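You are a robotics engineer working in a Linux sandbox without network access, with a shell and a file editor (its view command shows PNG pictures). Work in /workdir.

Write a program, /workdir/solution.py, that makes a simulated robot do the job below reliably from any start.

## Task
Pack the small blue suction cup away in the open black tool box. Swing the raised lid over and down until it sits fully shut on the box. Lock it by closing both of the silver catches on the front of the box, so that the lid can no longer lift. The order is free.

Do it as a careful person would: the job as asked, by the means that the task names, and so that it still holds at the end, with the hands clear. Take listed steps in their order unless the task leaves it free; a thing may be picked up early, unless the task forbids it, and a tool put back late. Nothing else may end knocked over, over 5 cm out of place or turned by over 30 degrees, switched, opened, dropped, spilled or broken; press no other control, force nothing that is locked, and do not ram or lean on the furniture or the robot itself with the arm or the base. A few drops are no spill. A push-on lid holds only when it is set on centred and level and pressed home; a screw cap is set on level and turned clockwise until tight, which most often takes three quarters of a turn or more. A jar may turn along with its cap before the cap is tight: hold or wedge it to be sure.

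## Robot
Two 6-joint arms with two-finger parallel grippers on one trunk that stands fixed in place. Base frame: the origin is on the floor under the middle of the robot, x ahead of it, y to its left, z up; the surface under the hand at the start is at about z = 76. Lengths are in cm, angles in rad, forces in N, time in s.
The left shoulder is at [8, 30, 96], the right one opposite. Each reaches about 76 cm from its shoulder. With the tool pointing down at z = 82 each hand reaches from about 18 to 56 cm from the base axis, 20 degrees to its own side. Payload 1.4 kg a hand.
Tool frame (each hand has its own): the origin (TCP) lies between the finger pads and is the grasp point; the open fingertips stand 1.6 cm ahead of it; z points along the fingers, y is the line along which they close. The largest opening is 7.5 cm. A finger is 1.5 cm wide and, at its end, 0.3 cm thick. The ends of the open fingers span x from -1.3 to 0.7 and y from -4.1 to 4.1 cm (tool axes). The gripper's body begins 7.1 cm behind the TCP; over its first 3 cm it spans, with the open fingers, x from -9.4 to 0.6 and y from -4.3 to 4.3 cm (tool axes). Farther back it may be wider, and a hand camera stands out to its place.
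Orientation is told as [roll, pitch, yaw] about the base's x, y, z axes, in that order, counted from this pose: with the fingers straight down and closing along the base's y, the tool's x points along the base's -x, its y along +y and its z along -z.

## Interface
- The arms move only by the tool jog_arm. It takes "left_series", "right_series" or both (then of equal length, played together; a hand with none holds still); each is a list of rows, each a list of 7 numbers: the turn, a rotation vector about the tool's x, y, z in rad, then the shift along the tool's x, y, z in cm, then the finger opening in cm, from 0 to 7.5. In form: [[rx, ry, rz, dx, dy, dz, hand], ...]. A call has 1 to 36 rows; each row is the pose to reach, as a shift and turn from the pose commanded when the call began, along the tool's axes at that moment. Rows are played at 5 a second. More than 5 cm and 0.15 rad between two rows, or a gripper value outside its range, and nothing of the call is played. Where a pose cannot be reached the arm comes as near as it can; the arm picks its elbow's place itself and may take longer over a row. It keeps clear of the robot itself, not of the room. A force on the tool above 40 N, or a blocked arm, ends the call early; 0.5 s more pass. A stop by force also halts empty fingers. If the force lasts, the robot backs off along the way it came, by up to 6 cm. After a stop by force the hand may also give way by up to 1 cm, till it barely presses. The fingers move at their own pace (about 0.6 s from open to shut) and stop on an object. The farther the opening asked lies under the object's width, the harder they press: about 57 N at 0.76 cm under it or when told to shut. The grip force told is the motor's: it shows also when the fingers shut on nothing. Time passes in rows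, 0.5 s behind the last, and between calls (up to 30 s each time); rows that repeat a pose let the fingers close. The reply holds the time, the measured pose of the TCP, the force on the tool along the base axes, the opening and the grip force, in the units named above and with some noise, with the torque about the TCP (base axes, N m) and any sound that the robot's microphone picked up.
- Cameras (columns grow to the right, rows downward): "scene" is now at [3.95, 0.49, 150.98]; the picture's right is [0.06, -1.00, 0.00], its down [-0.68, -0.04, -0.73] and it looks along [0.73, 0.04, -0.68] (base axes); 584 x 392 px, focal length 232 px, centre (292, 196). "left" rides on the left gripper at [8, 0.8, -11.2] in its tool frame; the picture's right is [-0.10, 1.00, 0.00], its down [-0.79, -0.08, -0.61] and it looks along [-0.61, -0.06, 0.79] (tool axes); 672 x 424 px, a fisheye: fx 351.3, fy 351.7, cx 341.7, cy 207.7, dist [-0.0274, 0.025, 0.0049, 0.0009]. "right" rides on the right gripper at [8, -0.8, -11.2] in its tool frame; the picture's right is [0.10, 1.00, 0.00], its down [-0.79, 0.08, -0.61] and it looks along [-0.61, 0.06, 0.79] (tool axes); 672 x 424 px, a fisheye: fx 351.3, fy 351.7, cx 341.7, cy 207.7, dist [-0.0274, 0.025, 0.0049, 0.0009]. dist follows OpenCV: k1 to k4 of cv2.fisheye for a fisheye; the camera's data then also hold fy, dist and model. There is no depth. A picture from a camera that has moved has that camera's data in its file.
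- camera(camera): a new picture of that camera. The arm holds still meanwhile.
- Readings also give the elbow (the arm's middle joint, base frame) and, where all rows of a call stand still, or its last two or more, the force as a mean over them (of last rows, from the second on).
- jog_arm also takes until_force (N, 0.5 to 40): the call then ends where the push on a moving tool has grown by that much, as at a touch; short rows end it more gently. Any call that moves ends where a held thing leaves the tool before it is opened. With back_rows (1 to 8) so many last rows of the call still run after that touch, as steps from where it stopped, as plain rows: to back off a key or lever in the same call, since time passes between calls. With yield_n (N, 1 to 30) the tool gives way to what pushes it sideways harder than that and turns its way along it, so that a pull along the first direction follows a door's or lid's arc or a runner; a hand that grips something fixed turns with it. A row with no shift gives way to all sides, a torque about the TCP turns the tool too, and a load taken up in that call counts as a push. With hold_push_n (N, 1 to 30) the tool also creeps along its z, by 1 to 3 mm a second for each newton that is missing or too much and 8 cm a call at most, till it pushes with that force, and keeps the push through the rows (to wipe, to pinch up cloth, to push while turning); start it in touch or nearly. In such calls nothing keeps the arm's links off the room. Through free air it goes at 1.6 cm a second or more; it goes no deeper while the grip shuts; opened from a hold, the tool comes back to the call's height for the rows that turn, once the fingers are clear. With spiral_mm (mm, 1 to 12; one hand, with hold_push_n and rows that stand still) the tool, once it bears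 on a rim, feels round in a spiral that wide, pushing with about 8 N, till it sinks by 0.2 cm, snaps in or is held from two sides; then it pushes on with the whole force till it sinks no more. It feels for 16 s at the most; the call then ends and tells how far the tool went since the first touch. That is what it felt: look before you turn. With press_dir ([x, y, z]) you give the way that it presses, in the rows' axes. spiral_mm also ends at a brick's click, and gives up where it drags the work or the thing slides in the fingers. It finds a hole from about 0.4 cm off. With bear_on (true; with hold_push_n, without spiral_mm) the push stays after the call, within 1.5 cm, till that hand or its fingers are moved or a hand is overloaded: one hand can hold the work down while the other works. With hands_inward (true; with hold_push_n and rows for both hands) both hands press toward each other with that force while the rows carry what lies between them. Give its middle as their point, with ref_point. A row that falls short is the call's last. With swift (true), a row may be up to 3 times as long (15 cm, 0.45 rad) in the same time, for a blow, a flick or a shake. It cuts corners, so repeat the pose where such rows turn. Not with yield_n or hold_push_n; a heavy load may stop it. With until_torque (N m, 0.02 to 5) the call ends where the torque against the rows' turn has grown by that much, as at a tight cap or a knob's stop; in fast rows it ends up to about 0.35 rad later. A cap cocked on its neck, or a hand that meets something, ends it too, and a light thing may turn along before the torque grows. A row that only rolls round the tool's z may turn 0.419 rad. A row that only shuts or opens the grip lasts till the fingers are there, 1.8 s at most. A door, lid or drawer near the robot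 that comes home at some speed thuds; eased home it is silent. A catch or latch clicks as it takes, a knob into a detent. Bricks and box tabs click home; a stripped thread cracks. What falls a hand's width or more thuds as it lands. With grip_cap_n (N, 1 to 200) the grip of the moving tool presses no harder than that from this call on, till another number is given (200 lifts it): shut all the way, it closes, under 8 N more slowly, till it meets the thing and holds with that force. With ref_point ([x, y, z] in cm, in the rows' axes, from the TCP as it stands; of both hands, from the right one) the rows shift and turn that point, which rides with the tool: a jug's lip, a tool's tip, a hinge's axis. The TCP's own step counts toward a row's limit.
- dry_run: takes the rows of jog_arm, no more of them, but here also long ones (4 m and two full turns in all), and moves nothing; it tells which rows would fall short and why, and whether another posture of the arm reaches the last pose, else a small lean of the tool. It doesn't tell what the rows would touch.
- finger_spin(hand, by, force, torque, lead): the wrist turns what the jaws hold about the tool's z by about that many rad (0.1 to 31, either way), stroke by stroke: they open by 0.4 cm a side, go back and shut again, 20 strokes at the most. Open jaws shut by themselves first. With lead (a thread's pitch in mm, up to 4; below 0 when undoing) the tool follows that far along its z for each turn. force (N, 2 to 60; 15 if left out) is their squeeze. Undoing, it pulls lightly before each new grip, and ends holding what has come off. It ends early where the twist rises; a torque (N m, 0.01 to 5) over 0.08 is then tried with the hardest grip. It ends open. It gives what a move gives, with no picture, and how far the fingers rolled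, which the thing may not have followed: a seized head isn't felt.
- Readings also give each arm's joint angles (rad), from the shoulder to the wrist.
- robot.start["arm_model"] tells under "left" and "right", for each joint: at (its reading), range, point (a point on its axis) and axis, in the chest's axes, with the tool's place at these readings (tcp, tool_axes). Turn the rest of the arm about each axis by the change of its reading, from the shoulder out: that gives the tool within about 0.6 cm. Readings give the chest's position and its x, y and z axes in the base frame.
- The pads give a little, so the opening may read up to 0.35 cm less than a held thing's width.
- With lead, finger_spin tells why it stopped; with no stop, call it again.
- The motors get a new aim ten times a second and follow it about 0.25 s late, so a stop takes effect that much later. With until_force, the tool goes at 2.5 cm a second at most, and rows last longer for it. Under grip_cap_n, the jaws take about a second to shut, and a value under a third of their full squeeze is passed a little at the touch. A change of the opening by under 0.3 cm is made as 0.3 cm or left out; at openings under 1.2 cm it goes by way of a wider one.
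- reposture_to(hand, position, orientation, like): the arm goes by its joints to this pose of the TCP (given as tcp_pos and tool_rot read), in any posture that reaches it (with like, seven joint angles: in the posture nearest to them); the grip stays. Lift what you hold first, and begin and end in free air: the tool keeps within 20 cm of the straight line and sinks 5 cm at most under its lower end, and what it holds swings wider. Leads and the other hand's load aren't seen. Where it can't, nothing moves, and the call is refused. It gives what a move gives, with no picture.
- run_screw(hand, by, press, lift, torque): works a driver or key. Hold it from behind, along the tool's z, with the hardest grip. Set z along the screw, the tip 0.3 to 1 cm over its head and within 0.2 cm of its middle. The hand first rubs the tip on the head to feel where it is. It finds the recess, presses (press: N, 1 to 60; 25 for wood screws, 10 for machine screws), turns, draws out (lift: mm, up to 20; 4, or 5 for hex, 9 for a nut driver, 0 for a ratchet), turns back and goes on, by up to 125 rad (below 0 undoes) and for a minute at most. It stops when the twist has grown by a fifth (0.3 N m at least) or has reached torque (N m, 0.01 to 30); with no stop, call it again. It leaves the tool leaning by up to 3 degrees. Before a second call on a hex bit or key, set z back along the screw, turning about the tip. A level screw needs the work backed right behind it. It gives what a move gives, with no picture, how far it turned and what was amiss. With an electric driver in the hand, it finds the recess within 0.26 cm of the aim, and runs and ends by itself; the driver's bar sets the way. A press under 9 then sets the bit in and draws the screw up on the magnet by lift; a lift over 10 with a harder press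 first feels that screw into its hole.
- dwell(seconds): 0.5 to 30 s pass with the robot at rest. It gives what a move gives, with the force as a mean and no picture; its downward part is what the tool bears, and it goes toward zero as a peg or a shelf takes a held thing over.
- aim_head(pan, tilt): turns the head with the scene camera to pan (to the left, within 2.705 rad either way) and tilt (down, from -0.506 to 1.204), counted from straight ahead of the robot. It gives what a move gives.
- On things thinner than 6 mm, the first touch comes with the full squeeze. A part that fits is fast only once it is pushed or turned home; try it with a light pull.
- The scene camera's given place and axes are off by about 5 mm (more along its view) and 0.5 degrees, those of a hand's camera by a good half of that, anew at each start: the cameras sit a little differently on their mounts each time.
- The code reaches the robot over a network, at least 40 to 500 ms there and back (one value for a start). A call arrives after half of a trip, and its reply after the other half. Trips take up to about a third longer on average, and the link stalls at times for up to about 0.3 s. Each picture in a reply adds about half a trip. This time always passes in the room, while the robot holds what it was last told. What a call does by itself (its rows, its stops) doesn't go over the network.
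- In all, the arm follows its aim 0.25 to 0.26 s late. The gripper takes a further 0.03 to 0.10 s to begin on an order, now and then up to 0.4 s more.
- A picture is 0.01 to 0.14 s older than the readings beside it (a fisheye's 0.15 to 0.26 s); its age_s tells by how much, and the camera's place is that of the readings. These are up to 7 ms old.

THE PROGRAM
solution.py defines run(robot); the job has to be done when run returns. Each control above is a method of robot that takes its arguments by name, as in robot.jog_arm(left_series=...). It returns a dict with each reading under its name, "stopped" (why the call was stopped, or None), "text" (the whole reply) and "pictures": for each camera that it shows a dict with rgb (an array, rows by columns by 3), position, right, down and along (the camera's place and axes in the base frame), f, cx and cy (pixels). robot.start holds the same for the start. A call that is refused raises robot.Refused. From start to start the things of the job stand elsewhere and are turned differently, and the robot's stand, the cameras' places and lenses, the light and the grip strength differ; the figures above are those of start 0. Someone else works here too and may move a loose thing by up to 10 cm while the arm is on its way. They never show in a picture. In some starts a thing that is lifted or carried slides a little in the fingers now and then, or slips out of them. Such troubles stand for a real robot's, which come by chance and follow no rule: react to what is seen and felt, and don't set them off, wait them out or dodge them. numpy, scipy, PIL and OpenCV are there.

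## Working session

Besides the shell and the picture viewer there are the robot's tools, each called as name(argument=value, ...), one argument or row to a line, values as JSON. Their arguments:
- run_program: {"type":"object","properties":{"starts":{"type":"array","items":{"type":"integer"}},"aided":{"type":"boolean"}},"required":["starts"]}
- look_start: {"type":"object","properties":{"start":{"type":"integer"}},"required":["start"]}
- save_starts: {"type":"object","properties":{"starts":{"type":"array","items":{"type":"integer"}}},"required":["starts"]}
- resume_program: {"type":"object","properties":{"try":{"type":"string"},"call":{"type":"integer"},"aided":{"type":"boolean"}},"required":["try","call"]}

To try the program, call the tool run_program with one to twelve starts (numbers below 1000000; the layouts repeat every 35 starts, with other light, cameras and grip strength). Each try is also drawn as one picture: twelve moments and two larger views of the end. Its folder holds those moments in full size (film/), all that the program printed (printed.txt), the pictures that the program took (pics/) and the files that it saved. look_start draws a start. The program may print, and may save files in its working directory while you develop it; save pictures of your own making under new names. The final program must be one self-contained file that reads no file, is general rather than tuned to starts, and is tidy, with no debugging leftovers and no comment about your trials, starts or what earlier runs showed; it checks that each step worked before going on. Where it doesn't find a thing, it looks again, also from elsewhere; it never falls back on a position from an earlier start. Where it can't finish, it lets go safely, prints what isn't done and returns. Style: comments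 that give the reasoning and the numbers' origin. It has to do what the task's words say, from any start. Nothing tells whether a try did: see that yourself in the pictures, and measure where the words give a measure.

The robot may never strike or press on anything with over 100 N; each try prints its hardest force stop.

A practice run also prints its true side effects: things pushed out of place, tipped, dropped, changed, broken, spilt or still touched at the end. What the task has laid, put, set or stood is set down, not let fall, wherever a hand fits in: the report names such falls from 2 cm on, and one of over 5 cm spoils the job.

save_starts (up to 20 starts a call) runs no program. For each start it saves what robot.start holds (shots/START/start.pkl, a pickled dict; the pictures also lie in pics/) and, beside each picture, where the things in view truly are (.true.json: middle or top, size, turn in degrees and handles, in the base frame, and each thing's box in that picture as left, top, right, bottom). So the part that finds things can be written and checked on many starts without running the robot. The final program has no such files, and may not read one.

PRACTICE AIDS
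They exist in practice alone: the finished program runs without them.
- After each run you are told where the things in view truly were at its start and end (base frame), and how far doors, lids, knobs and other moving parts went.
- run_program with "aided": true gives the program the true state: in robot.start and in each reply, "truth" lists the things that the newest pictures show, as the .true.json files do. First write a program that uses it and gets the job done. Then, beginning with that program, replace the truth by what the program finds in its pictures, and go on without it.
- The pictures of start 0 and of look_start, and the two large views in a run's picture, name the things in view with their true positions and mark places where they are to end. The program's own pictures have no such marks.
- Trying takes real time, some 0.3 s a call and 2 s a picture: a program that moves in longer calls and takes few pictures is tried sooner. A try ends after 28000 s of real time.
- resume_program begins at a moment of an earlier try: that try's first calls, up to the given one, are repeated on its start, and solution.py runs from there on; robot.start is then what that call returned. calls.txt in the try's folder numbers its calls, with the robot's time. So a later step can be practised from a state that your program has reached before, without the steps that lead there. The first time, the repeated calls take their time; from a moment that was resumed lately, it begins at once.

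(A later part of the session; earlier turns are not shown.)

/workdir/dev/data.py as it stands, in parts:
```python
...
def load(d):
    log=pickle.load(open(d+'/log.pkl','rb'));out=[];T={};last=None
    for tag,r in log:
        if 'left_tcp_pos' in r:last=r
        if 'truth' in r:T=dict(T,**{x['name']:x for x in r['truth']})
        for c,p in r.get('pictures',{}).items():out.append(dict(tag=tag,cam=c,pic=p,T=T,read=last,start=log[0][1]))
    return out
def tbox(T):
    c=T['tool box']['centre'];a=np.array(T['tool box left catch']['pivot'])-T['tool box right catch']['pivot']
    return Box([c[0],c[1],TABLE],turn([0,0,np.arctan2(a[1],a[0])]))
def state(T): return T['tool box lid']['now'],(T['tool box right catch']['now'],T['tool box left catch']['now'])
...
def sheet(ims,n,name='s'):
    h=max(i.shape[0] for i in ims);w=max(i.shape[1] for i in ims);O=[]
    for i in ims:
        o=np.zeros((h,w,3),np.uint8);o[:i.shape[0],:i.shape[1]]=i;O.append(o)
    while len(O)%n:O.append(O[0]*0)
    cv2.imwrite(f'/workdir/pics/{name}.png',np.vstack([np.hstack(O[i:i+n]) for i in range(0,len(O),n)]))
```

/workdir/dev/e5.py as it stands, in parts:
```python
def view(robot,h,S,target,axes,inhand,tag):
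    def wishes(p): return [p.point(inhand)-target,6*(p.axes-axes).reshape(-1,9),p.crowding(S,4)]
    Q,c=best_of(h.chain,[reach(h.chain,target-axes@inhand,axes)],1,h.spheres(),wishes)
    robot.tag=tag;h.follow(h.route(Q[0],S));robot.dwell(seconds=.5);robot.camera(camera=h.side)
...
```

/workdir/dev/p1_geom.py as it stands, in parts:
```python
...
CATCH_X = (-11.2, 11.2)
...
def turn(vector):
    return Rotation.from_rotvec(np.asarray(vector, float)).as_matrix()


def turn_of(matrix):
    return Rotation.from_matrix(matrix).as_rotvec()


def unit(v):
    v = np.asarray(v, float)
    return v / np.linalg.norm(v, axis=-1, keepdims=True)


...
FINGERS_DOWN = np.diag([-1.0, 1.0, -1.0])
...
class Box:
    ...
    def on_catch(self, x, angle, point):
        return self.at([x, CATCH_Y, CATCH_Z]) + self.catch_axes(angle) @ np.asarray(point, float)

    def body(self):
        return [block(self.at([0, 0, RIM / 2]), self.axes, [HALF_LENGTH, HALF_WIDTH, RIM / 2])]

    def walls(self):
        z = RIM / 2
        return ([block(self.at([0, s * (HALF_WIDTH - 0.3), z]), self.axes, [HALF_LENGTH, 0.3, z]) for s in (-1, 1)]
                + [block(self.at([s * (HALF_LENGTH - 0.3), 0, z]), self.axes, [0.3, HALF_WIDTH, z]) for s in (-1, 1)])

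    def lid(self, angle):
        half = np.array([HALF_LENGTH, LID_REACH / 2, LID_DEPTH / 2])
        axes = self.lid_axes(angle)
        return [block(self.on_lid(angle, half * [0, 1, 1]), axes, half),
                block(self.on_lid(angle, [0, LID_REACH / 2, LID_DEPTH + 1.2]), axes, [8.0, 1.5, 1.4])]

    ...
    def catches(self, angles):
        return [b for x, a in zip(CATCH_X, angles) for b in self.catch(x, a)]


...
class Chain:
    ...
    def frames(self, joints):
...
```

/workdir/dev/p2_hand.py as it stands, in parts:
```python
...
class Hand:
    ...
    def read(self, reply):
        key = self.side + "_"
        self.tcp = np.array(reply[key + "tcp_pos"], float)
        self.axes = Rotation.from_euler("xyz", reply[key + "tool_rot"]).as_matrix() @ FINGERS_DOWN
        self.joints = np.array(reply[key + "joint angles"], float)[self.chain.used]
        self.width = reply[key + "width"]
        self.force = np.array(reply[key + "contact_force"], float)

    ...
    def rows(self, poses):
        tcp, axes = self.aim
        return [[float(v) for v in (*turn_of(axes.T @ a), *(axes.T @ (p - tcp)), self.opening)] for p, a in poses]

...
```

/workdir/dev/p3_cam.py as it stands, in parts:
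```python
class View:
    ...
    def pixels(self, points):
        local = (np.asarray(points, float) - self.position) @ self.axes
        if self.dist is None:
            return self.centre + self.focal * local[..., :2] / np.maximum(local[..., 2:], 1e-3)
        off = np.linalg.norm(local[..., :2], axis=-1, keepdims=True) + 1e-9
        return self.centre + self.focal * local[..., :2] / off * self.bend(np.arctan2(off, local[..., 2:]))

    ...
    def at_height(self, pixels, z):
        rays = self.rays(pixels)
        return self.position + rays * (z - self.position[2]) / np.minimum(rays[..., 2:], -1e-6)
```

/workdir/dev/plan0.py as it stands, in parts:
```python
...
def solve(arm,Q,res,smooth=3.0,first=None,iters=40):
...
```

View /workdir/pics/s.png

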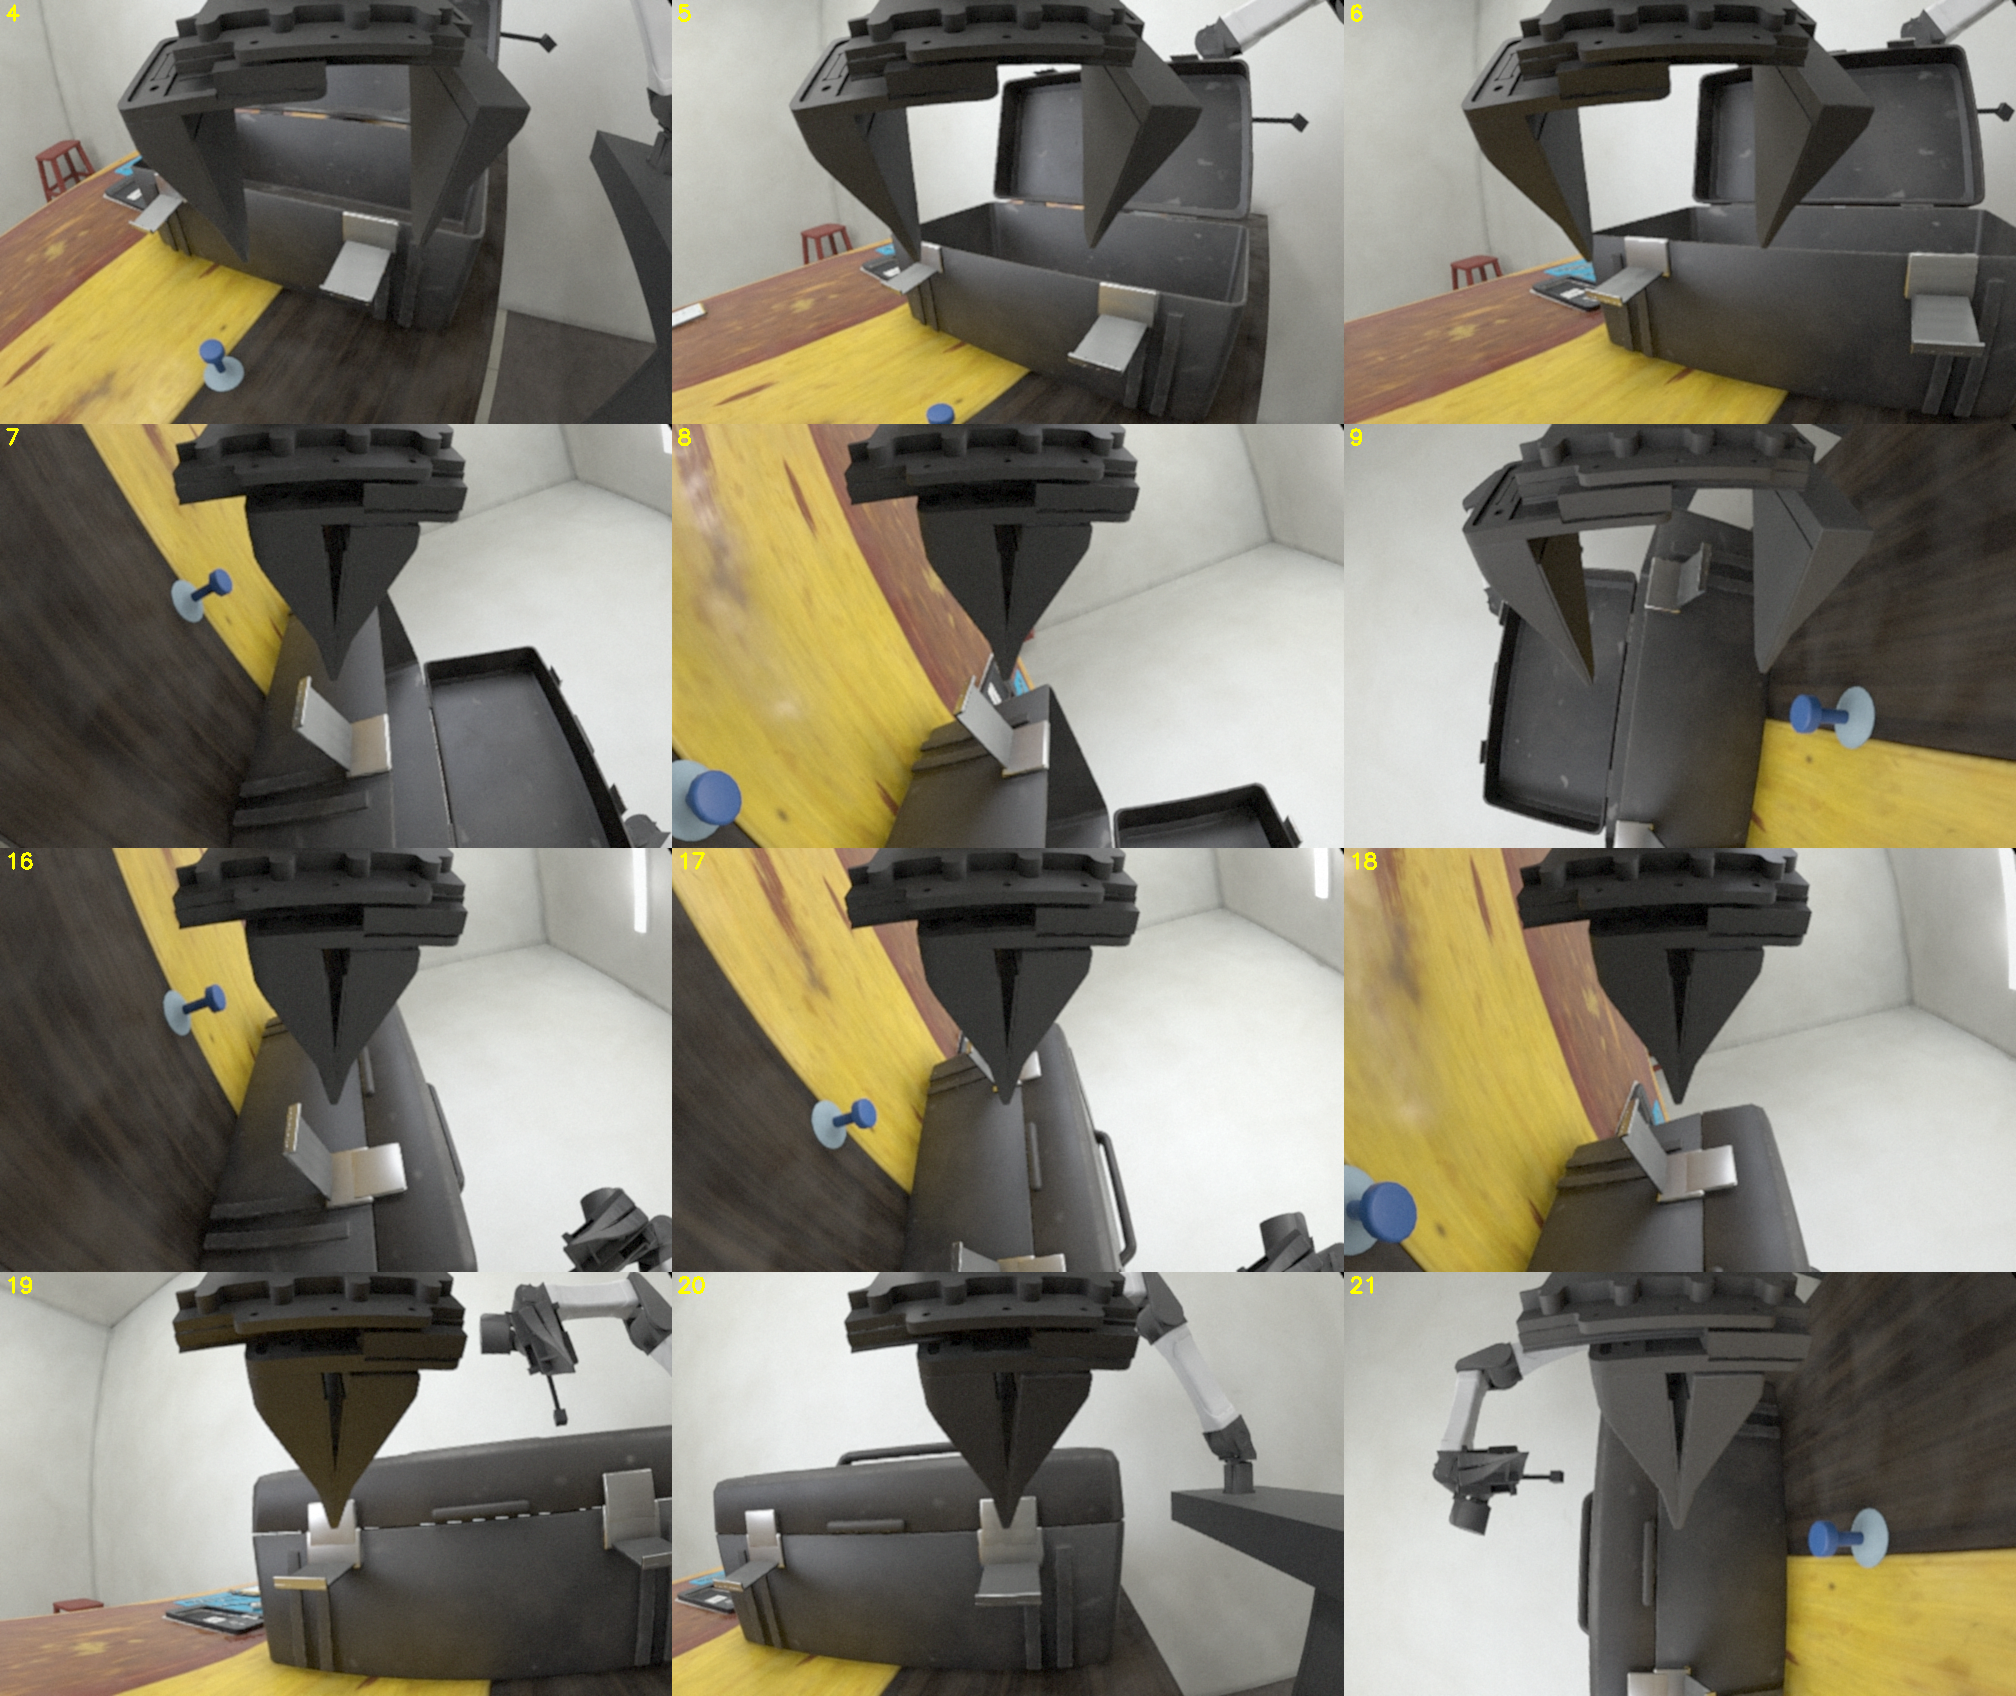

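```bash
cd /workdir/dev; cat > p4_edge.py <<'E'

G=dict(corner=1.5,hw=10.4,hl=20.,rim=12.3,footy=10.2,footx=19.8,footz=0.1,basey=11.0,baseh=2.2,basez=9.6,baset=12.3,keepu=21.5,keeph=2.0,keep0=0.0,keep1=2.8,
       flaph=2.0,flapl=5.4,flapy=0.0,lidu=21.0,lidb=0.2,lidn=0.0,lidtop=5.3,lidr=1.0,lidin=0.3,rib0=12.0,rib1=15.6,riby=10.7,lip=0.6,barn=7.6,baru=10.6)
def box_edges(box, lid, catches, G=G):
    g=type('g',(),G); rows=[]
    def edge(place, a, b, outward, sign, radius=0.0, gap=1.5, tag=0):
        count=max(3,int(np.linalg.norm(np.subtract(b,a))/gap)); f=((np.arange(count)+.5)/count)[:,None]
        A,B,O=place(a),place(b),place(np.add(a,outward))-place(a)
        rows.append(np.c_[A+(B-A)*f,np.tile(np.r_[unit(B-A),unit(O),sign,radius,tag],(count,1))])
    L,W=g.hl-g.corner,g.hw-g.corner
    on_lid=lambda p: box.on_lid(lid,p)
    for s in(-1,1):
        if lid>20 or s>0: edge(box.at,[-L,s*g.hw,g.rim],[L,s*g.hw,g.rim],[0,s,1],0)
        edge(box.at,[s*g.hl,-W,g.rim],[s*g.hl,W,g.rim],[s,0,1],0)
        edge(box.at,[-L,s*g.footy,g.footz],[L,s*g.footy,g.footz],[0,s,-1],-1)
        edge(box.at,[s*g.footx,-W,g.footz],[s*g.footx,W,g.footz],[s,0,-1],-1)
        u=g.lidu if s>0 else g.lidb; mid=(g.lidu+g.lidb)/2; half=(g.lidu-g.lidb)/2
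        if lid>20:
            edge(on_lid,[-L,u,g.lidn],[L,u,g.lidn],[0,s,-1],0)
            edge(on_lid,[s*g.hl,mid-W,g.lidn],[s*g.hl,mid+W,g.lidn],[s,0,-1],0)
        n=g.lidtop-g.lidr; k=g.lidr+g.lidin
        edge(on_lid,[-L,u-s*k,n],[L,u-s*k,n],[0,s,1],-1,g.lidr)
        edge(on_lid,[s*(g.hl-k),mid-W,n],[s*(g.hl-k),mid+W,n],[s,0,1],-1,g.lidr)
        for t in(-1,1):
            edge(box.at,[s*L,t*W,1.5],[s*L,t*W,g.rim],[s,t,0],-1,g.corner,1.0)
            edge(on_lid,[s*L,mid+t*(half-g.corner),0],[s*L,mid+t*(half-g.corner),n],[s,t,0],-1,g.corner,1.0)
    for i,(x,angle) in enumerate(zip(CATCH_X,catches)):
        flap=lambda p: box.on_catch(x,angle,p)
        for s in(-1,1):
            edge(on_lid,[x+s*g.keeph,g.keepu,g.keep0],[x+s*g.keeph,g.keepu,g.keep1],[s,0,0],1,0,.5,3)
            edge(box.at,[x+s*g.baseh,g.basey,g.basez],[x+s*g.baseh,g.basey,g.baset],[s,0,0],1,0,.5,3)
            edge(flap,[s*g.flaph,g.flapy,0],[s*g.flaph,g.flapy,g.flapl],[s,0,0],1,0,.5,1+i)
        edge(on_lid,[x-g.keeph,g.keepu,g.keep1],[x+g.keeph,g.keepu,g.keep1],[0,0,1],1,0,.5,3)
        if lid>20:
            edge(on_lid,[x-g.keeph,g.keepu,g.keep0],[x+g.keeph,g.keepu,g.keep0],[0,0,-1],1,0,.5,3)
            edge(box.at,[x-g.baseh,g.basey,g.baset],[x+g.baseh,g.basey,g.baset],[0,0,1],1,0,.5,3)
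        edge(flap,[-g.flaph,g.flapy,g.flapl],[g.flaph,g.flapy,g.flapl],[0,0,1],1,0,.5,1+i)
    return np.vstack(rows)

def hidden(eye, points, solids, shrink=0.5):
    out=np.zeros(len(points),bool)
    for centre,axes,half in solids:
        half=np.maximum(half-shrink,0.02); a=(eye-centre)@axes; d=(points-eye)@axes+1e-9
        t=np.stack([(-half-a)/d,(half-a)/d]); enter,leave=t.min(0).max(1),t.max(0).min(1)
        out|=(enter<leave)&(enter<0.98)&(leave>0)
    return out

def finger_mask(view, tcp, axes, opening):
    mask=np.zeros(view.rgb.shape[:2],np.uint8)
    finger=np.array([(0.6,0,1.7),(-0.7,0.4,1.7),(0.6,0.4,1.7),(-0.7,0,1.7),(0.7,2.8,-5),(0.7,0,-6.5),(0.7,2.8,-6.5),(-9.4,0,-5.5),(-9.4,1.2,-5.5)])+[0,opening/2,0]
    rail=np.array([(x,y,z) for x in(-9.4,0.8) for y in(-4.8,0,4.8) for z in(-6.3,-10)])
    for part in(finger,finger*[1,-1,1],rail):
        points=np.vstack([(part[:,None]*f+part[None]*(1-f)).reshape(-1,3) for f in(0,.25,.5)])
        cv2.fillConvexPoly(mask,cv2.convexHull(view.pixels(tcp+points@axes.T).astype(np.int32)),1)
    return cv2.dilate(mask,np.ones((13,13),np.uint8))>0

def outline(eye, edges):
    P,T,O,radius=edges[:,:3],edges[:,3:6],edges[:,6:9],edges[:,10]
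    side=unit(np.cross(T,P-eye)); lean=(side*O).sum(1); side*=np.sign(lean)[:,None]
    return P+side*radius[:,None],side,(radius==0)|(np.abs(lean)>0.7)

def moved(points, twist, pivot):
    return pivot+(points-pivot-twist[3:])@turn(twist[:3])

def edge_profiles(view, image, mask, edges, solids, twist, pivot, span):
    eye=pivot+twist[3:]+turn(twist[:3])@(view.position-pivot)
    P,side,ok=outline(eye,edges); ok&=~hidden(eye,P,solids)
    P=moved(P,twist,pivot); R=turn(twist[:3]); uv=view.pixels(P); h,w=image.shape[:2]
    ok&=(uv>3).all(1)&(uv<[w-4,h-4]).all(1)
    P,side,uv,E=P[ok],side[ok],uv[ok],edges[ok]
    t=unit(view.pixels(P+0.05*E[:,3:6]@R)-uv); n=t[:,::-1]*[1,-1]; n*=np.sign(((view.pixels(P+.05*side@R)-uv)*n).sum(1))[:,None]
    step=np.eye(6)*1e-3; J=np.stack([((view.pixels(moved(P,s,pivot))-uv)*n).sum(1) for s in step],1)/1e-3
    offs=np.arange(-span-1,span+2.)
    grid=(uv[:,None,None]+offs[None,:,None,None]*n[:,None,None]+np.array([-1.5,0,1.5])[None,None,:,None]*t[:,None,None]).astype(np.float32).reshape(len(uv),-1,2)
    val=cv2.remap(image,grid,None,cv2.INTER_LINEAR,borderMode=cv2.BORDER_REPLICATE).reshape(len(uv),len(offs),3,3).mean(2)
    blind=cv2.remap(mask.astype(np.uint8),grid,None,cv2.INTER_NEAREST,borderValue=1).reshape(len(uv),len(offs),3).any(2)[:,1:-1]
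    d=val[:,:-2]-val[:,2:]; sign=E[:,9:10]; size=np.sqrt((d**2).mean(2))
    size*=np.where(sign*d.mean(2)<0,0.3,1)
    peak=(size>=np.roll(size,1,1))&(size>=np.roll(size,-1,1))
    strength=np.where(blind,0,size**2/(size**2+0.12**2)*peak)
    return dict(uv=uv,n=n,J=J,strength=strength,blind=blind,size=size,ok=ok,tag=E[:,11])

def softened(prof, blur):
    s=prof['strength'];k=np.arange(s.shape[1]);kern=np.exp(-.5*((k[:,None]-k[None])/blur)**2).astype(np.float32)
    out=(s[:,None,:].astype(np.float32)*kern[None]).max(2)
    return np.where(prof['blind'],np.maximum(out,0.4),out)

def fit_edges(view, mask, edges, solids, pivot, mean, cov, spans=(45,20,10,6)):
    image=cv2.GaussianBlur(np.log(view.rgb.astype(np.float32)+12),(0,0),0.8)
    rng=np.random.default_rng(0); twist=mean.copy(); spread=cov.copy(); info=np.linalg.inv(cov)
    for span in spans:
        prof=edge_profiles(view,image,mask,edges,solids,twist,pivot,span); J=prof['J']; N=len(J)
        soft=softened(prof,max(1.3,span/10)); soft=np.pad(soft,((0,0),(1,1)),constant_values=0.2); centre=np.zeros(6)
        for _ in range(6):
            D=rng.multivariate_normal(centre,spread,2500); D[0]=centre
            idx=np.clip(np.rint(D@J.T+span+1),0,2*span+2).astype(int)
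            off=D+twist-mean; score=soft[np.arange(N),idx].sum(1)-1.0*np.einsum('ni,ij,nj->n',off,info,off)
            best=D[np.argsort(-score)[:60]]; centre=best[:20].mean(0); spread=0.8*np.cov(best.T)*1.5+0.2*spread
        twist=twist+centre; spread=spread*2+cov*0.01
    for _ in range(4):
        prof=edge_profiles(view,image,mask,edges,solids,twist,pivot,5); k=np.arange(-5,6.)
        wgt=prof['strength']*np.exp(-.5*(k/2)**2); j=np.clip(wgt.argmax(1),1,9); i=np.arange(len(j)); w=wgt[i,j]
        a,b,c=(prof['size'][i,j+m] for m in(-1,0,1)); off=k[j]+np.clip(.5*(a-c)/np.minimum(a-2*b+c,-1e-6),-.5,.5)
        J=prof['J']; H=(J*w[:,None]).T@J/16
        twist=twist+np.linalg.solve(H+info,J.T@(w*off)/16-info@(twist-mean))
    seen=~prof['blind'][:,5]
    prof.update(w=w,off=off,H=H,quality=w[seen].mean(),count=seen.sum())
    return twist,prof
E
cat > v4.py <<'E'
for f in('p1_geom','p3_cam','p4_edge','data'):exec(open(f+'.py').read())
import sys,time
def solids_of(box,lid,ca): return (box.walls() if lid>20 else box.body())+box.lid(lid)[:1]+[(c,a,h+[.4,0,.4]) for c,a,h in box.catches(ca)]
def fit(d):
    v=View(d['pic']);box=tbox(d['T']);lid,ca=state(d['T']);r=d['read']
    if d['cam']=='scene':
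        mask=np.zeros(v.rgb.shape[:2],bool);pivot=v.position;cov=np.diag([.012]*3+[.6]*3)**2;sp=(8,5)
    else:
        tcp=np.array(r['left_tcp_pos']);ax=Rotation.from_euler('xyz',r['left_tool_rot']).as_matrix()@FINGERS_DOWN
        mask=finger_mask(v,tcp,ax,r['left_width']);pivot=tcp;cov=np.diag([.045]*3+[.8]*3)**2;sp=(45,20,10,6)
    tw,prof=fit_edges(v,mask,box_edges(box,lid,ca),solids_of(box,lid,ca),pivot,np.zeros(6),cov,sp)
    return dict(d,view=v,box=box,lid=lid,ca=ca,mask=mask,pivot=pivot,tw=tw,prof=prof)
def draw(f,k=1):
    im=gam(f['view'].rgb,.7).copy();cv2.drawContours(im,cv2.findContours(f['mask'].astype(np.uint8),0,1)[0],-1,(255,0,0),1);p=f['prof']
    im=cv2.resize(im,None,fx=k,fy=k,interpolation=cv2.INTER_CUBIC)
    for u,w in zip(p['uv'],p['w']):cv2.circle(im,tuple(np.rint((u+.5)*k-.5).astype(int)),1,(0,255,0) if w>.4 else (0,0,255),-1)
    return im
if __name__=='__main__':
    F=[]
    for dd in sorted(glob.glob('/workdir/runs/009_*')):
        D=load(dd);print(dd)
        for i in(3,4,5,6,7,8,9,10,16,17,18,19,20,21):
            t=time.time();f=fit(D[i]);F.append(f)
            if dd.endswith(('t0','t5')):print(i,np.degrees(f['tw'][:3]).round(1),f['tw'][3:].round(2),round(f['prof']['quality'],2),f['prof']['count'],round(time.time()-t,2))
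    sheet([draw(F[i]) for i in(1,2,4,8,11,12)],3)
    pickle.dump([{k:v for k,v in f.items() if k not in('start',)} for f in F],open('F.pkl','wb'))
E
export OMP_NUM_THREADS=1; python3 v4.py
```

```text
/workdir/runs/009_start0
3 [ 0.1 -0.1 -0.1] [-0.83 -0.18  0.81] 0.71 389 0.11
4 [ 0.6 -0.7  1.1] [-0.3   1.25 -0.08] 0.67 126 0.14
5 [ 0.2 -0.2  1.3] [-0.67  1.17 -0.25] 0.68 245 0.17
6 [0.3 0.  1.2] [-0.48  1.13 -0.43] 0.66 253 0.15
7 [1.  0.6 0.9] [-0.88  0.81 -0.32] 0.7 204 0.14
8 [0.7 0.5 2. ] [-1.    0.73 -0.31] 0.7 119 0.08
9 [-0.4  0.6  1.3] [ 0.03  0.93 -0.28] 0.7 222 0.14
10 [ 0.9 -0.8  0.9] [-0.68  0.74  0.21] 0.63 187 0.14
16 [2.  0.9 1.2] [-0.34 -0.06 -0.27] 0.63 99 0.11
17 [1.7 1.3 0.1] [-0.57  0.39 -0.14] 0.73 80 0.09
18 [1.6 0.5 1.2] [-0.26  0.1  -0.34] 0.62 97 0.06
19 [1.7 0.5 1.8] [-0.31  0.75 -0.35] 0.66 161 0.1
20 [3.2 0.5 0.6] [0.1  0.79 0.05] 0.66 197 0.12
21 [0.9 0.6 1.7] [0.21 0.14 0.2 ] 0.67 63 0.09
/workdir/runs/009_start10
/workdir/runs/009_start13
/workdir/runs/009_start19
/workdir/runs/009_start33
/workdir/runs/009_start5
3 [ 0.1  0.2 -0.2] [-0.4  -0.15  0.4 ] 0.7 390 0.1
4 [ 1.  -2.9 -0.2] [-0.21  0.37 -0.  ] 0.69 136 0.16
5 [ 1.3 -2.5  0.6] [-0.39 -0.01  0.33] 0.72 244 0.18
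6 [ 1.3 -2.6  0.5] [-0.3   0.14  0.02] 0.67 246 0.16
7 [ 2.2 -2.4  0.2] [-0.6   0.29 -0.15] 0.71 205 0.15
8 [ 1.8 -2.2  1.5] [-0.81  0.18  0.19] 0.73 115 0.08
9 [ 1.1 -2.4  1.5] [-0.5   0.2   0.14] 0.75 218 0.15
10 [ 0.5 -3.  -0.1] [-0.37 -0.3   0.29] 0.64 188 0.16
16 [ 2.6 -2.2  1.1] [-0.28 -0.69 -0.03] 0.61 100 0.11
17 [ 3.  -1.1 -1. ] [-0.34 -0.09 -0.16] 0.75 78 0.09
18 [ 2.3 -2.6  0.7] [-0.23 -0.46  0.17] 0.6 97 0.07
19 [ 2.8 -2.5  1.5] [-0.45 -0.24  0.14] 0.64 152 0.1
20 [ 4.1 -2.5 -0.2] [-0.21  0.01  0.2 ] 0.68 193 0.13
21 [ 0.7 -1.9  0.5] [-0.09 -0.1   0.09] 0.7 59 0.09
```

View /workdir/pics/s.png

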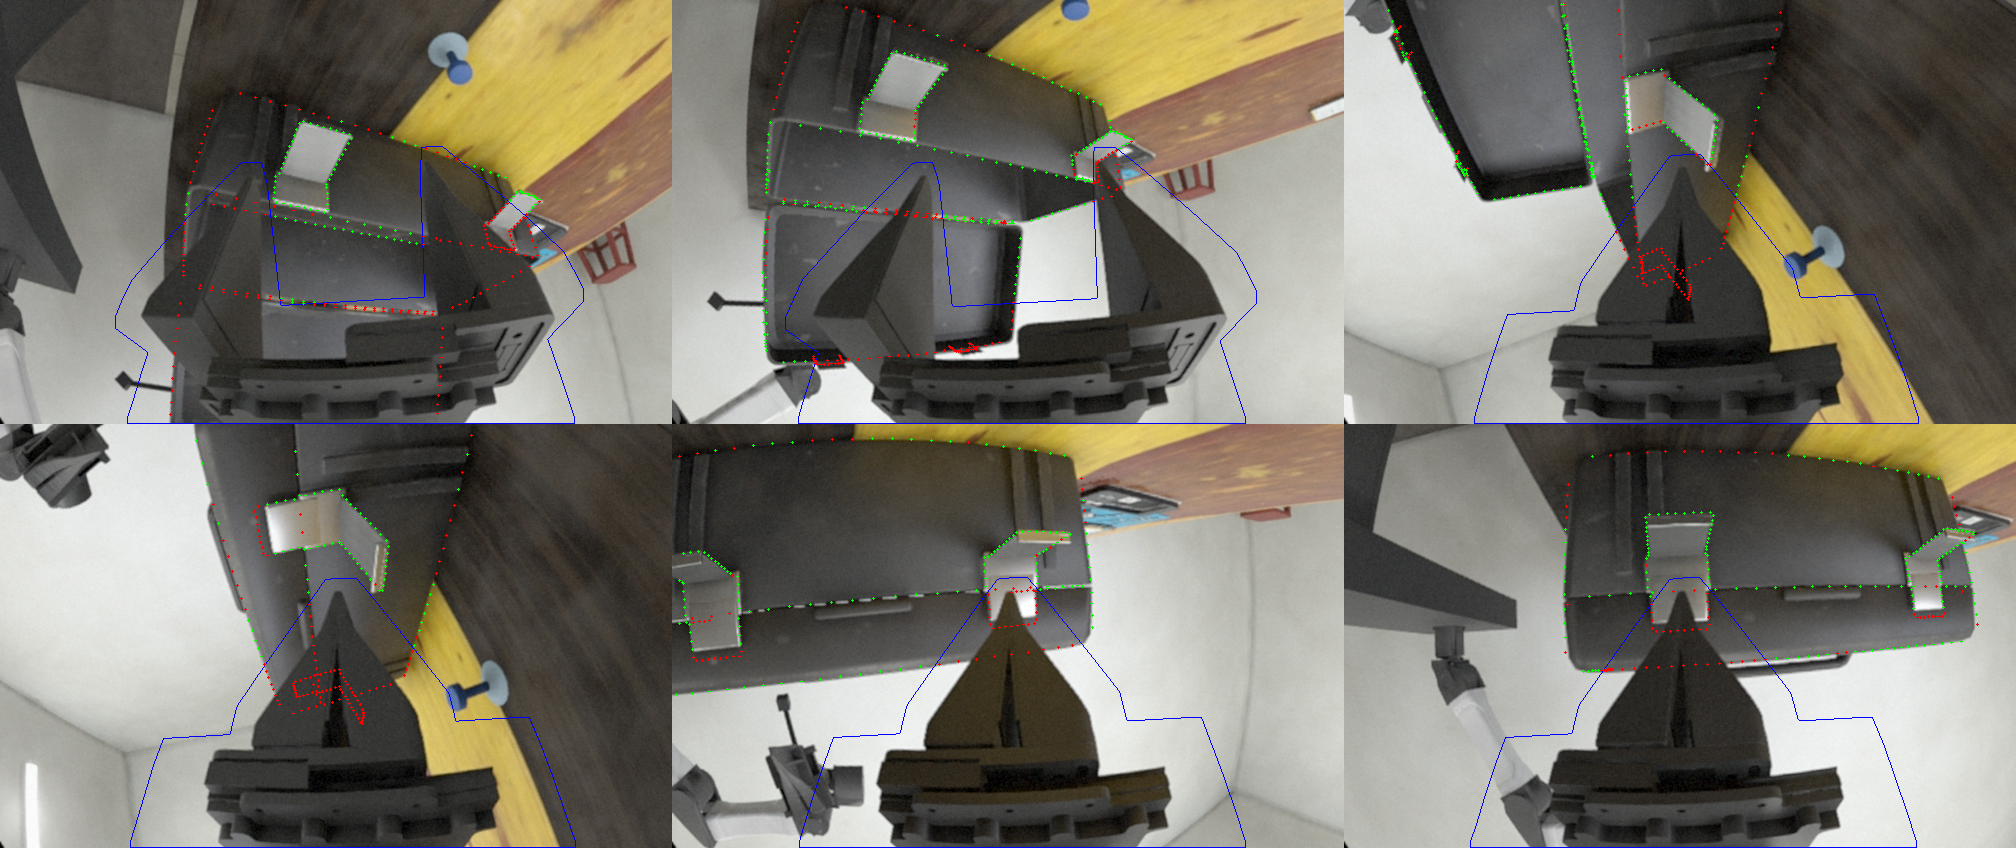

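```bash
cd /workdir/dev; cat > v5.py <<'E'
__name__='x';exec(open('v4.py').read())
G.update(keep1=2.4)
keys=[k for k in G if k not in('rib0','rib1','riby','lip','barn','baru')];G0=dict(G)
Ds=[d for dd in sorted(glob.glob('/workdir/runs/009_*')) for i,d in enumerate(load(dd)) if i in(3,4,5,6,7,8,9,10,16,17,18,19,20,21)]
for it in range(4):
    H=np.eye(len(keys))/.3**2;g=-H@np.array([G[k]-G0[k] for k in keys]);F=[]
    for d in Ds:
        f=fit(d);F.append(f);p=f['prof'];v=f['view'];tw=f['tw'];eye=f['pivot']+tw[3:]+turn(tw[:3])@(v.position-f['pivot'])
        def px(GG):
            E=box_edges(f['box'],f['lid'],f['ca'],GG)
            if len(E)!=len(p['ok']):return None
            return (v.pixels(moved(outline(eye,E)[0][p['ok']],tw,f['pivot']))*p['n']).sum(1)
        b=px(G);A=[]
        for k in keys:
            a=px(dict(G,**{k:G[k]+1e-4}));A.append((a-b)/1e-4 if a is not None else -(px(dict(G,**{k:G[k]-1e-4}))-b)/1e-4)
        A=np.array(A).T;J=p['J'];w=p['w']/16;Hp=(J*w[:,None]).T@J+np.diag([1/.05**2]*3+[1.]*3);C=(A*w[:,None]).T@J
        H+=(A*w[:,None]).T@A-C@np.linalg.solve(Hp,C.T);g+=A.T@(w*p['off'])-C@np.linalg.solve(Hp,J.T@(w*p['off']))
    for k,x in zip(keys,np.linalg.solve(H,g)):G[k]+=1.5*x
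    print(np.mean([f['prof']['quality'] for f in F]))
print({k:round(float(G[k]),2) for k in keys})
F=[fit(d) for d in Ds]
pickle.dump([dict(tw=f['tw'],H=f['prof']['H'],cam=f['cam'],read=f['read'],model={k:f['start'][k] for k in('arm_model','chest position','chest axes')},q=f['prof']['quality']) for f in F],open('F.pkl','wb'))
E
export OMP_NUM_THREADS=1; python3 v5.py
cat > v6.py <<'E'
for f in('p1_geom',):exec(open(f+'.py').read())
import pickle
np.set_printoptions(suppress=True,linewidth=200,precision=2)
F=pickle.load(open('F.pkl','rb'))
for s in range(6):
    fs=[f for f in F[14*s:14*s+14] if f['cam']=='left'];ch=Chain(fs[0]['model'],'left');A=[];y=[];Wt=np.array([1/.01]*3+[1/.2]*3)
    for f in fs:
        q=np.array(f['read']['left_joint angles'])[ch.used];p,R,_=ch.frames(np.vstack([q,q+1e-4*np.eye(6)]))
        J=np.array([np.r_[turn_of(R[i+1]@R[0].T),p[i+1]-p[0]] for i in range(6)]).T/1e-4
        M=np.kron(np.eye(2),R[0]);A.append(np.c_[J,M,np.eye(6)]);y.append(f['tw'])
    A=np.array(A);y=np.array(y);pr=np.array([.04]*6+[.006]*3+[.3]*3+[.001]*3+[.05]*3)
    Aw=(A*Wt[None,:,None]).reshape(-1,18);x=np.linalg.solve(Aw.T@Aw+np.diag(1/pr**2),Aw.T@(y*Wt).ravel());r=y-A@x
    print('scene',np.degrees(F[14*s]['tw'][:3]),F[14*s]['tw'][3:],'\n dq',np.degrees(x[:6]),'cam',np.degrees(x[6:9]),x[9:12],'raw rms',np.degrees(np.sqrt((y[:,:3]**2).mean(0))),np.sqrt((y[:,3:]**2).mean(0)),'\n   res',np.degrees(r[:,:3].std(0)),r[:,3:].std(0),'const res',y[:,3:].std(0))
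E
python3 v6.py
```

```text
0.6955173164017915
0.731446503355514
0.7468340094705616
0.7450856239223
{'corner': 1.36, 'hw': 10.07, 'hl': 19.89, 'rim': 12.32, 'footy': 9.97, 'footx': 19.53, 'footz': 0.19, 'basey': 10.94, 'baseh': 2.28, 'basez': 9.6, 'baset': 12.66, 'keepu': 21.46, 'keeph': 2.05, 'keep0': -0.55, 'keep1': 2.32, 'flaph': 1.95, 'flapl': 5.08, 'flapy': -0.13, 'lidu': 20.64, 'lidb': 0.35, 'lidn': 0.22, 'lidtop': 5.58, 'lidr': 1.46, 'lidin': 0.09}
scene [ 0.02 -0.13 -0.23] [-0.54 -0.15  0.42] 
 dq [ 0.3  -0.62  0.65 -0.    1.71  0.59] cam [-0.21  0.04 -0.03] [ 0.3   0.19 -0.35] raw rms [1.54 0.68 1.17] [0.45 0.5  0.19] 
   res [0.53 0.22 0.42] [0.17 0.19 0.16] const res [0.33 0.26 0.19]
scene [-0.31  0.08 -0.31] [-0.33 -0.33  0.13] 
 dq [ 1.06 -1.51  1.95 -2.82  1.93 -1.05] cam [-0.43 -0.03  0.02] [-0.02  0.05 -0.57] raw rms [1.47 3.59 0.52] [0.47 0.27 0.78] 
   res [0.47 0.25 0.61] [0.17 0.27 0.24] const res [0.24 0.27 0.34]
scene [-0.31 -0.06 -0.35] [-0.48 -0.22  0.55] 
 dq [-0.46 -1.15  1.27 -0.78 -0.63  0.67] cam [-0.07  0.11 -0.01] [-0.16 -0.08 -0.08] raw rms [0.82 0.3  0.88] [0.38 0.35 0.52] 
   res [0.6  0.25 0.58] [0.12 0.22 0.16] const res [0.16 0.29 0.21]
scene [ 0.09 -0.02  0.09] [ 0.56  0.09 -0.41] 
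 dq [ 0.51 -0.1  -0.11  0.72  1.73 -1.48] cam [-0.27  0.16  0.02] [-0.17  0.18 -0.17] raw rms [2.29 0.63 0.73] [0.18 0.25 0.33] 
   res [0.56 0.21 0.44] [0.1  0.18 0.13] const res [0.14 0.23 0.32]
scene [ 0.45 -0.18 -0.64] [-0.44 -0.16  0.39] 
 dq [ 0.76 -0.84  0.95 -0.37  2.28 -1.62] cam [-0.07  0.21 -0.  ] [0.1  0.36 0.14] raw rms [2.7  1.53 0.83] [0.26 0.45 0.5 ] 
   res [0.68 0.27 0.56] [0.11 0.27 0.19] const res [0.25 0.44 0.44]
scene [-0.02  0.17 -0.43] [-0.08 -0.11 -0.02] 
 dq [ 1.16 -1.22  1.91 -2.65  2.5  -0.28] cam [-0.19  0.21  0.02] [ 0.04 -0.18 -0.44] raw rms [2.26 2.45 0.88] [0.31 0.37 0.32] 
   res [0.51 0.26 0.67] [0.14 0.29 0.16] const res [0.12 0.25 0.19]
```

```bash
cd /workdir/dev; cat > v7.py <<'E'
for f in('p1_geom','p3_cam','data'):exec(open(f+'.py').read())
import json
ims=[]
for s in range(35):
    st=pickle.load(open(f'../shots/{s}/start.pkl','rb'));T={x['name']:x for x in json.load(open(f'../shots/{s}/pics/000_scene.true.json'))['things']}
    v=View(st['pictures']['scene']);u=v.pixels(T['suction cup']['centre']);ims.append(cv2.resize(cv2.getRectSubPix(v.rgb[:,:,::-1].copy(),(28,28),tuple(u)),(140,140),interpolation=cv2.INTER_NEAREST))
for dd in sorted(glob.glob('/workdir/runs/009_*')):
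    D=load(dd);n=0
    for i in(9,7,16,4,5,10):
        v=View(D[i]['pic']);u=v.pixels(D[i]['T']['suction cup']['centre'])
        if (u>40).all() and (u<[630,380]).all() and n<3:ims.append(cv2.getRectSubPix(v.rgb[:,:,::-1].copy(),(140,140),tuple(u)));n+=1
sheet(ims,10)
# FK vs readings
e=[]
for dd in sorted(glob.glob('/workdir/runs/009_*')):
    D=load(dd);ch=Chain(D[0]['start'],'left')
    for d in D:
        r=d['read'];p,R,_=ch.frames(np.array(r['left_joint angles'])[ch.used][None]);e.append(p[0]-r['left_tcp_pos'])
print(np.std(e,0),np.abs(e).max(0))
v=View(pickle.load(open('../shots/4/start.pkl','rb'))['pictures']['scene']);print(v.at_height([[470,338],[120,377],[440,262]],91))
E
python3 v7.py
```

```text
[0.02636114 0.0272796  0.03355043] [0.07253015 0.08003351 0.11854197]
[[ -6.60268122 -39.77271263  91.        ]
 [ 11.00448295  30.66916625  91.        ]
 [  9.2044426  -44.9413047   91.        ]]
```

View /workdir/pics/s.png

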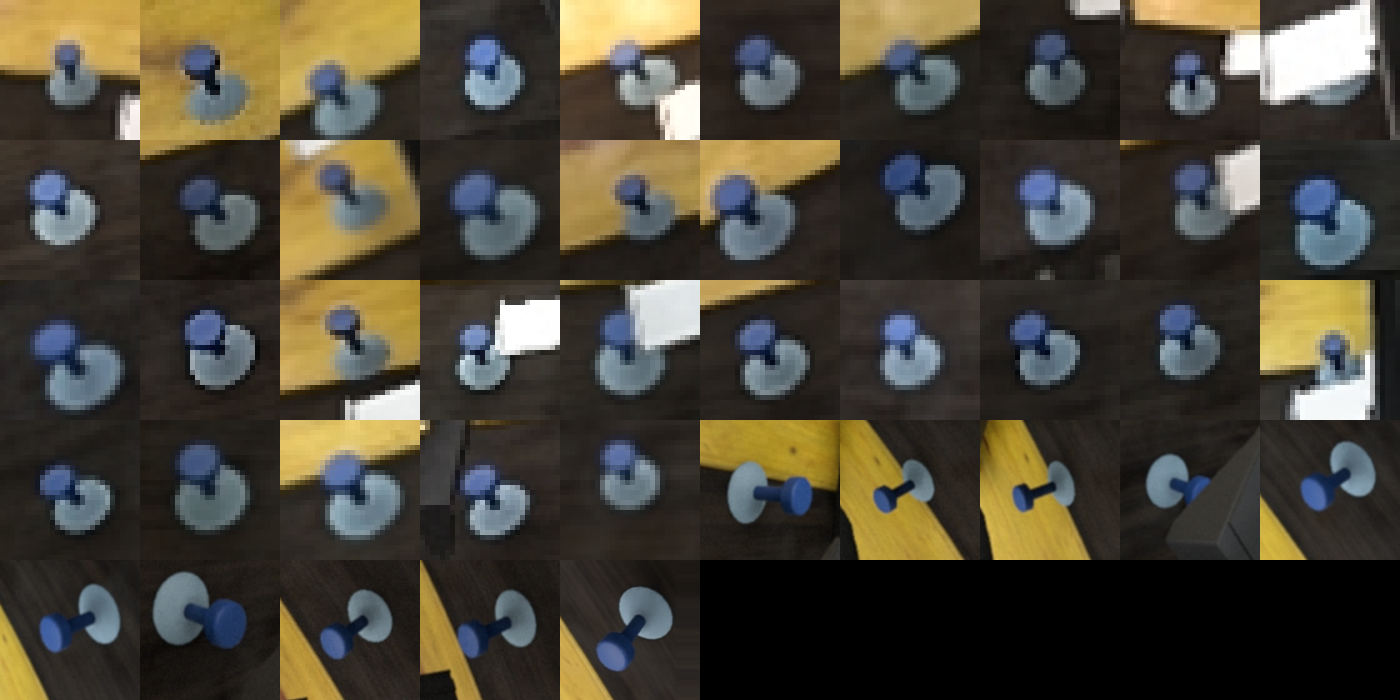

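```bash
cd /workdir/dev; cat > v8.py <<'E'
for f in('p1_geom','p3_cam','data'):exec(open(f+'.py').read())
import json
np.set_printoptions(suppress=True,linewidth=200,precision=2)
def maps(rgb):
    L=np.log(rgb.astype(np.float32)+8);b=L[...,2]-L[...,0];g=L[...,1]-(L[...,2]+L[...,0])/2
    ok=(np.abs(b)<.35)&(np.abs(g)<.15)&(rgb.max(2)<245)&(rgb.min(2)>45)
    return b-np.median(b[ok]),g-np.median(g[ok]),L.mean(2),np.median(b[ok]),ok.mean()
R=[]
for s in range(35):
    st=pickle.load(open(f'../shots/{s}/start.pkl','rb'));rgb=st['pictures']['scene']['rgb'];T={x['name']:x for x in json.load(open(f'../shots/{s}/pics/000_scene.true.json'))['things']}
    v=View(st['pictures']['scene']);u=v.pixels(T['suction cup']['centre']).astype(int);b,g,l,wb,fr=maps(rgb)
    w=(slice(u[1]-10,u[1]+10),slice(u[0]-10,u[0]+10));i=np.argsort(-b[w].ravel())[:10]
    k=np.unravel_index(i,(20,20));o=b.copy();o[w]=0;P=v.at_height(np.stack(np.meshgrid(np.arange(584),np.arange(392)),-1),79)
    reg=(P[...,0]>25)&(P[...,0]<85)&(P[...,1]>-25)&(P[...,1]<55);m=(o>.35)&reg
    R.append([s,wb,b[w][k].mean(),g[w][k].mean(),m.sum(),g[m].mean() if m.any() else 0,((o>.35)&reg&(g<.05)).sum()])
print(np.array(R).T)
for dd in sorted(glob.glob('/workdir/runs/009_*')):
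    D=load(dd)
    for i in(9,7,16,4,5,10):
        v=View(D[i]['pic']);u=v.pixels(D[i]['T']['suction cup']['centre']).astype(int)
        if (u>60).all() and (u<[610,360]).all():
            b,g,l,wb,fr=maps(v.rgb);w=(slice(u[1]-60,u[1]+60),slice(u[0]-60,u[0]+60));X=np.stack([b[w],g[w],l[w]],-1).reshape(-1,3)
            _,lab,c=cv2.kmeans(X,6,None,(3,30,.001),3,cv2.KMEANS_PP_CENTERS);print(dd[-3:],i,round(wb,2),round(fr,2),*c[np.argsort(-c[:,0])])
E
python3 v8.py
```

```text
[[  0.     1.     2.     3.     4.     5.     6.     7.     8.     9.    10.    11.    12.    13.    14.    15.    16.    17.    18.    19.    20.    21.    22.    23.    24.    25.    26.    27.
   28.    29.    30.    31.    32.    33.    34.  ]
 [ -0.11  -0.07  -0.05   0.01  -0.21  -0.11  -0.07  -0.11  -0.12  -0.09  -0.09  -0.14  -0.07  -0.08  -0.06  -0.03   0.01  -0.02  -0.11   0.09   0.01  -0.08  -0.09  -0.05  -0.03  -0.07  -0.01  -0.01
   -0.04   0.03  -0.01  -0.1   -0.02  -0.04  -0.07]
 [  0.62   0.94   0.78   1.06   0.57   0.79   0.94   0.74   1.13   0.26   1.35   1.11   0.54   1.04   0.87   1.14   1.34   0.86   0.9    1.44   1.32   1.69   0.71   1.13   0.86   1.6    0.85   1.57
    1.17   1.1    1.53   1.02   1.22   0.95   0.83]
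 [ -0.08  -0.05  -0.05  -0.01  -0.09  -0.06   0.01  -0.06  -0.14   0.02   0.04  -0.03  -0.07  -0.02  -0.04  -0.05   0.04  -0.03  -0.04   0.08   0.04  -0.13  -0.05  -0.13  -0.05  -0.22  -0.05  -0.05
    0.02  -0.16   0.09  -0.     0.01  -0.03  -0.04]
 [  0.     1.     0.     0.     0.     8.     0.     0.     0.    73.   232.    86.    10.    78.    45.     0.     5.     6.     6.     4.     3.    58.     0.     6.    12.    12.     5.     7.
    0.     0.     0.     0.    84.    13.    48.  ]
 [  0.    -0.11   0.     0.     0.     0.1    0.     0.     0.     0.13   0.21   0.16   0.09   0.14   0.12   0.    -0.12   0.05   0.09   0.05  -0.     0.15   0.     0.1    0.09   0.1    0.05   0.1
    0.     0.     0.     0.     0.13   0.09   0.13]
 [  0.     1.     0.     0.     0.     0.     0.     0.     0.     3.     1.     4.     1.     0.     5.     0.     5.     3.     0.     2.     2.     1.     0.     0.     0.     0.     2.     0.
    0.     0.     0.     0.     7.     0.     1.  ]]
rt0 9 -0.02 0.39 [ 0.87 -0.06  4.37] [ 0.86 -0.05  3.82] [0.21 0.03 4.84] [-0.22  0.01  3.64] [-0.25  0.01  3.37] [-1.27  0.45  4.66]
rt0 7 -0.01 0.4 [ 0.78 -0.06  3.52] [0.3  0.   4.68] [-0.24  0.01  3.73] [-0.75  0.22  4.56] [-1.09  0.36  4.8 ] [-1.26  0.44  4.69]
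rt0 16 -0.02 0.41 [ 0.75 -0.06  3.49] [0.3  0.   4.68] [-0.22  0.    3.77] [-0.69  0.2   4.62] [-1.04  0.35  4.86] [-1.32  0.47  4.63]
rt0 10 -0.04 0.36 [ 0.86 -0.04  3.86] [0.31 0.   4.85] [-0.19  0.    3.78] [-0.21  0.01  3.99] [-0.88  0.27  4.94] [-1.12  0.38  4.92]
t10 9 0.01 0.42 [ 0.93 -0.05  4.15] [0.27 0.02 4.89] [ 0.03 -0.01  4.2 ] [-0.12  0.01  4.09] [-0.15 -0.01  3.49] [-0.15 -0.01  3.7 ]
t10 7 0.02 0.41 [ 0.95 -0.04  3.84] [ 0.7  -0.08  4.64] [0.25 0.02 4.86] [-0.17 -0.01  3.74] [-0.18 -0.01  3.93] [-1.02  0.34  4.87]
t10 16 0.01 0.43 [ 1.01 -0.04  3.76] [ 0.73 -0.08  4.59] [0.26 0.02 4.86] [-0.16 -0.02  3.71] [-0.16 -0.01  3.89] [-0.98  0.33  4.9 ]
t13 9 -0.07 0.31 [ 0.95 -0.04  3.77] [ 0.95 -0.06  4.15] [0.28 0.01 4.39] [0.27 0.02 4.84] [-0.14 -0.01  3.58] [-0.17 -0.01  3.26]
t13 7 -0.06 0.37 [ 0.96 -0.03  3.54] [ 0.65 -0.09  4.56] [0.26 0.02 4.75] [-0.16 -0.02  3.54] [-0.18 -0.01  3.79] [-0.95  0.28  4.81]
t13 16 -0.07 0.39 [ 1.02 -0.03  3.49] [ 0.66 -0.09  4.49] [0.26 0.02 4.72] [-0.15 -0.01  3.44] [-0.18 -0.01  3.72] [-0.89  0.26  4.76]
```

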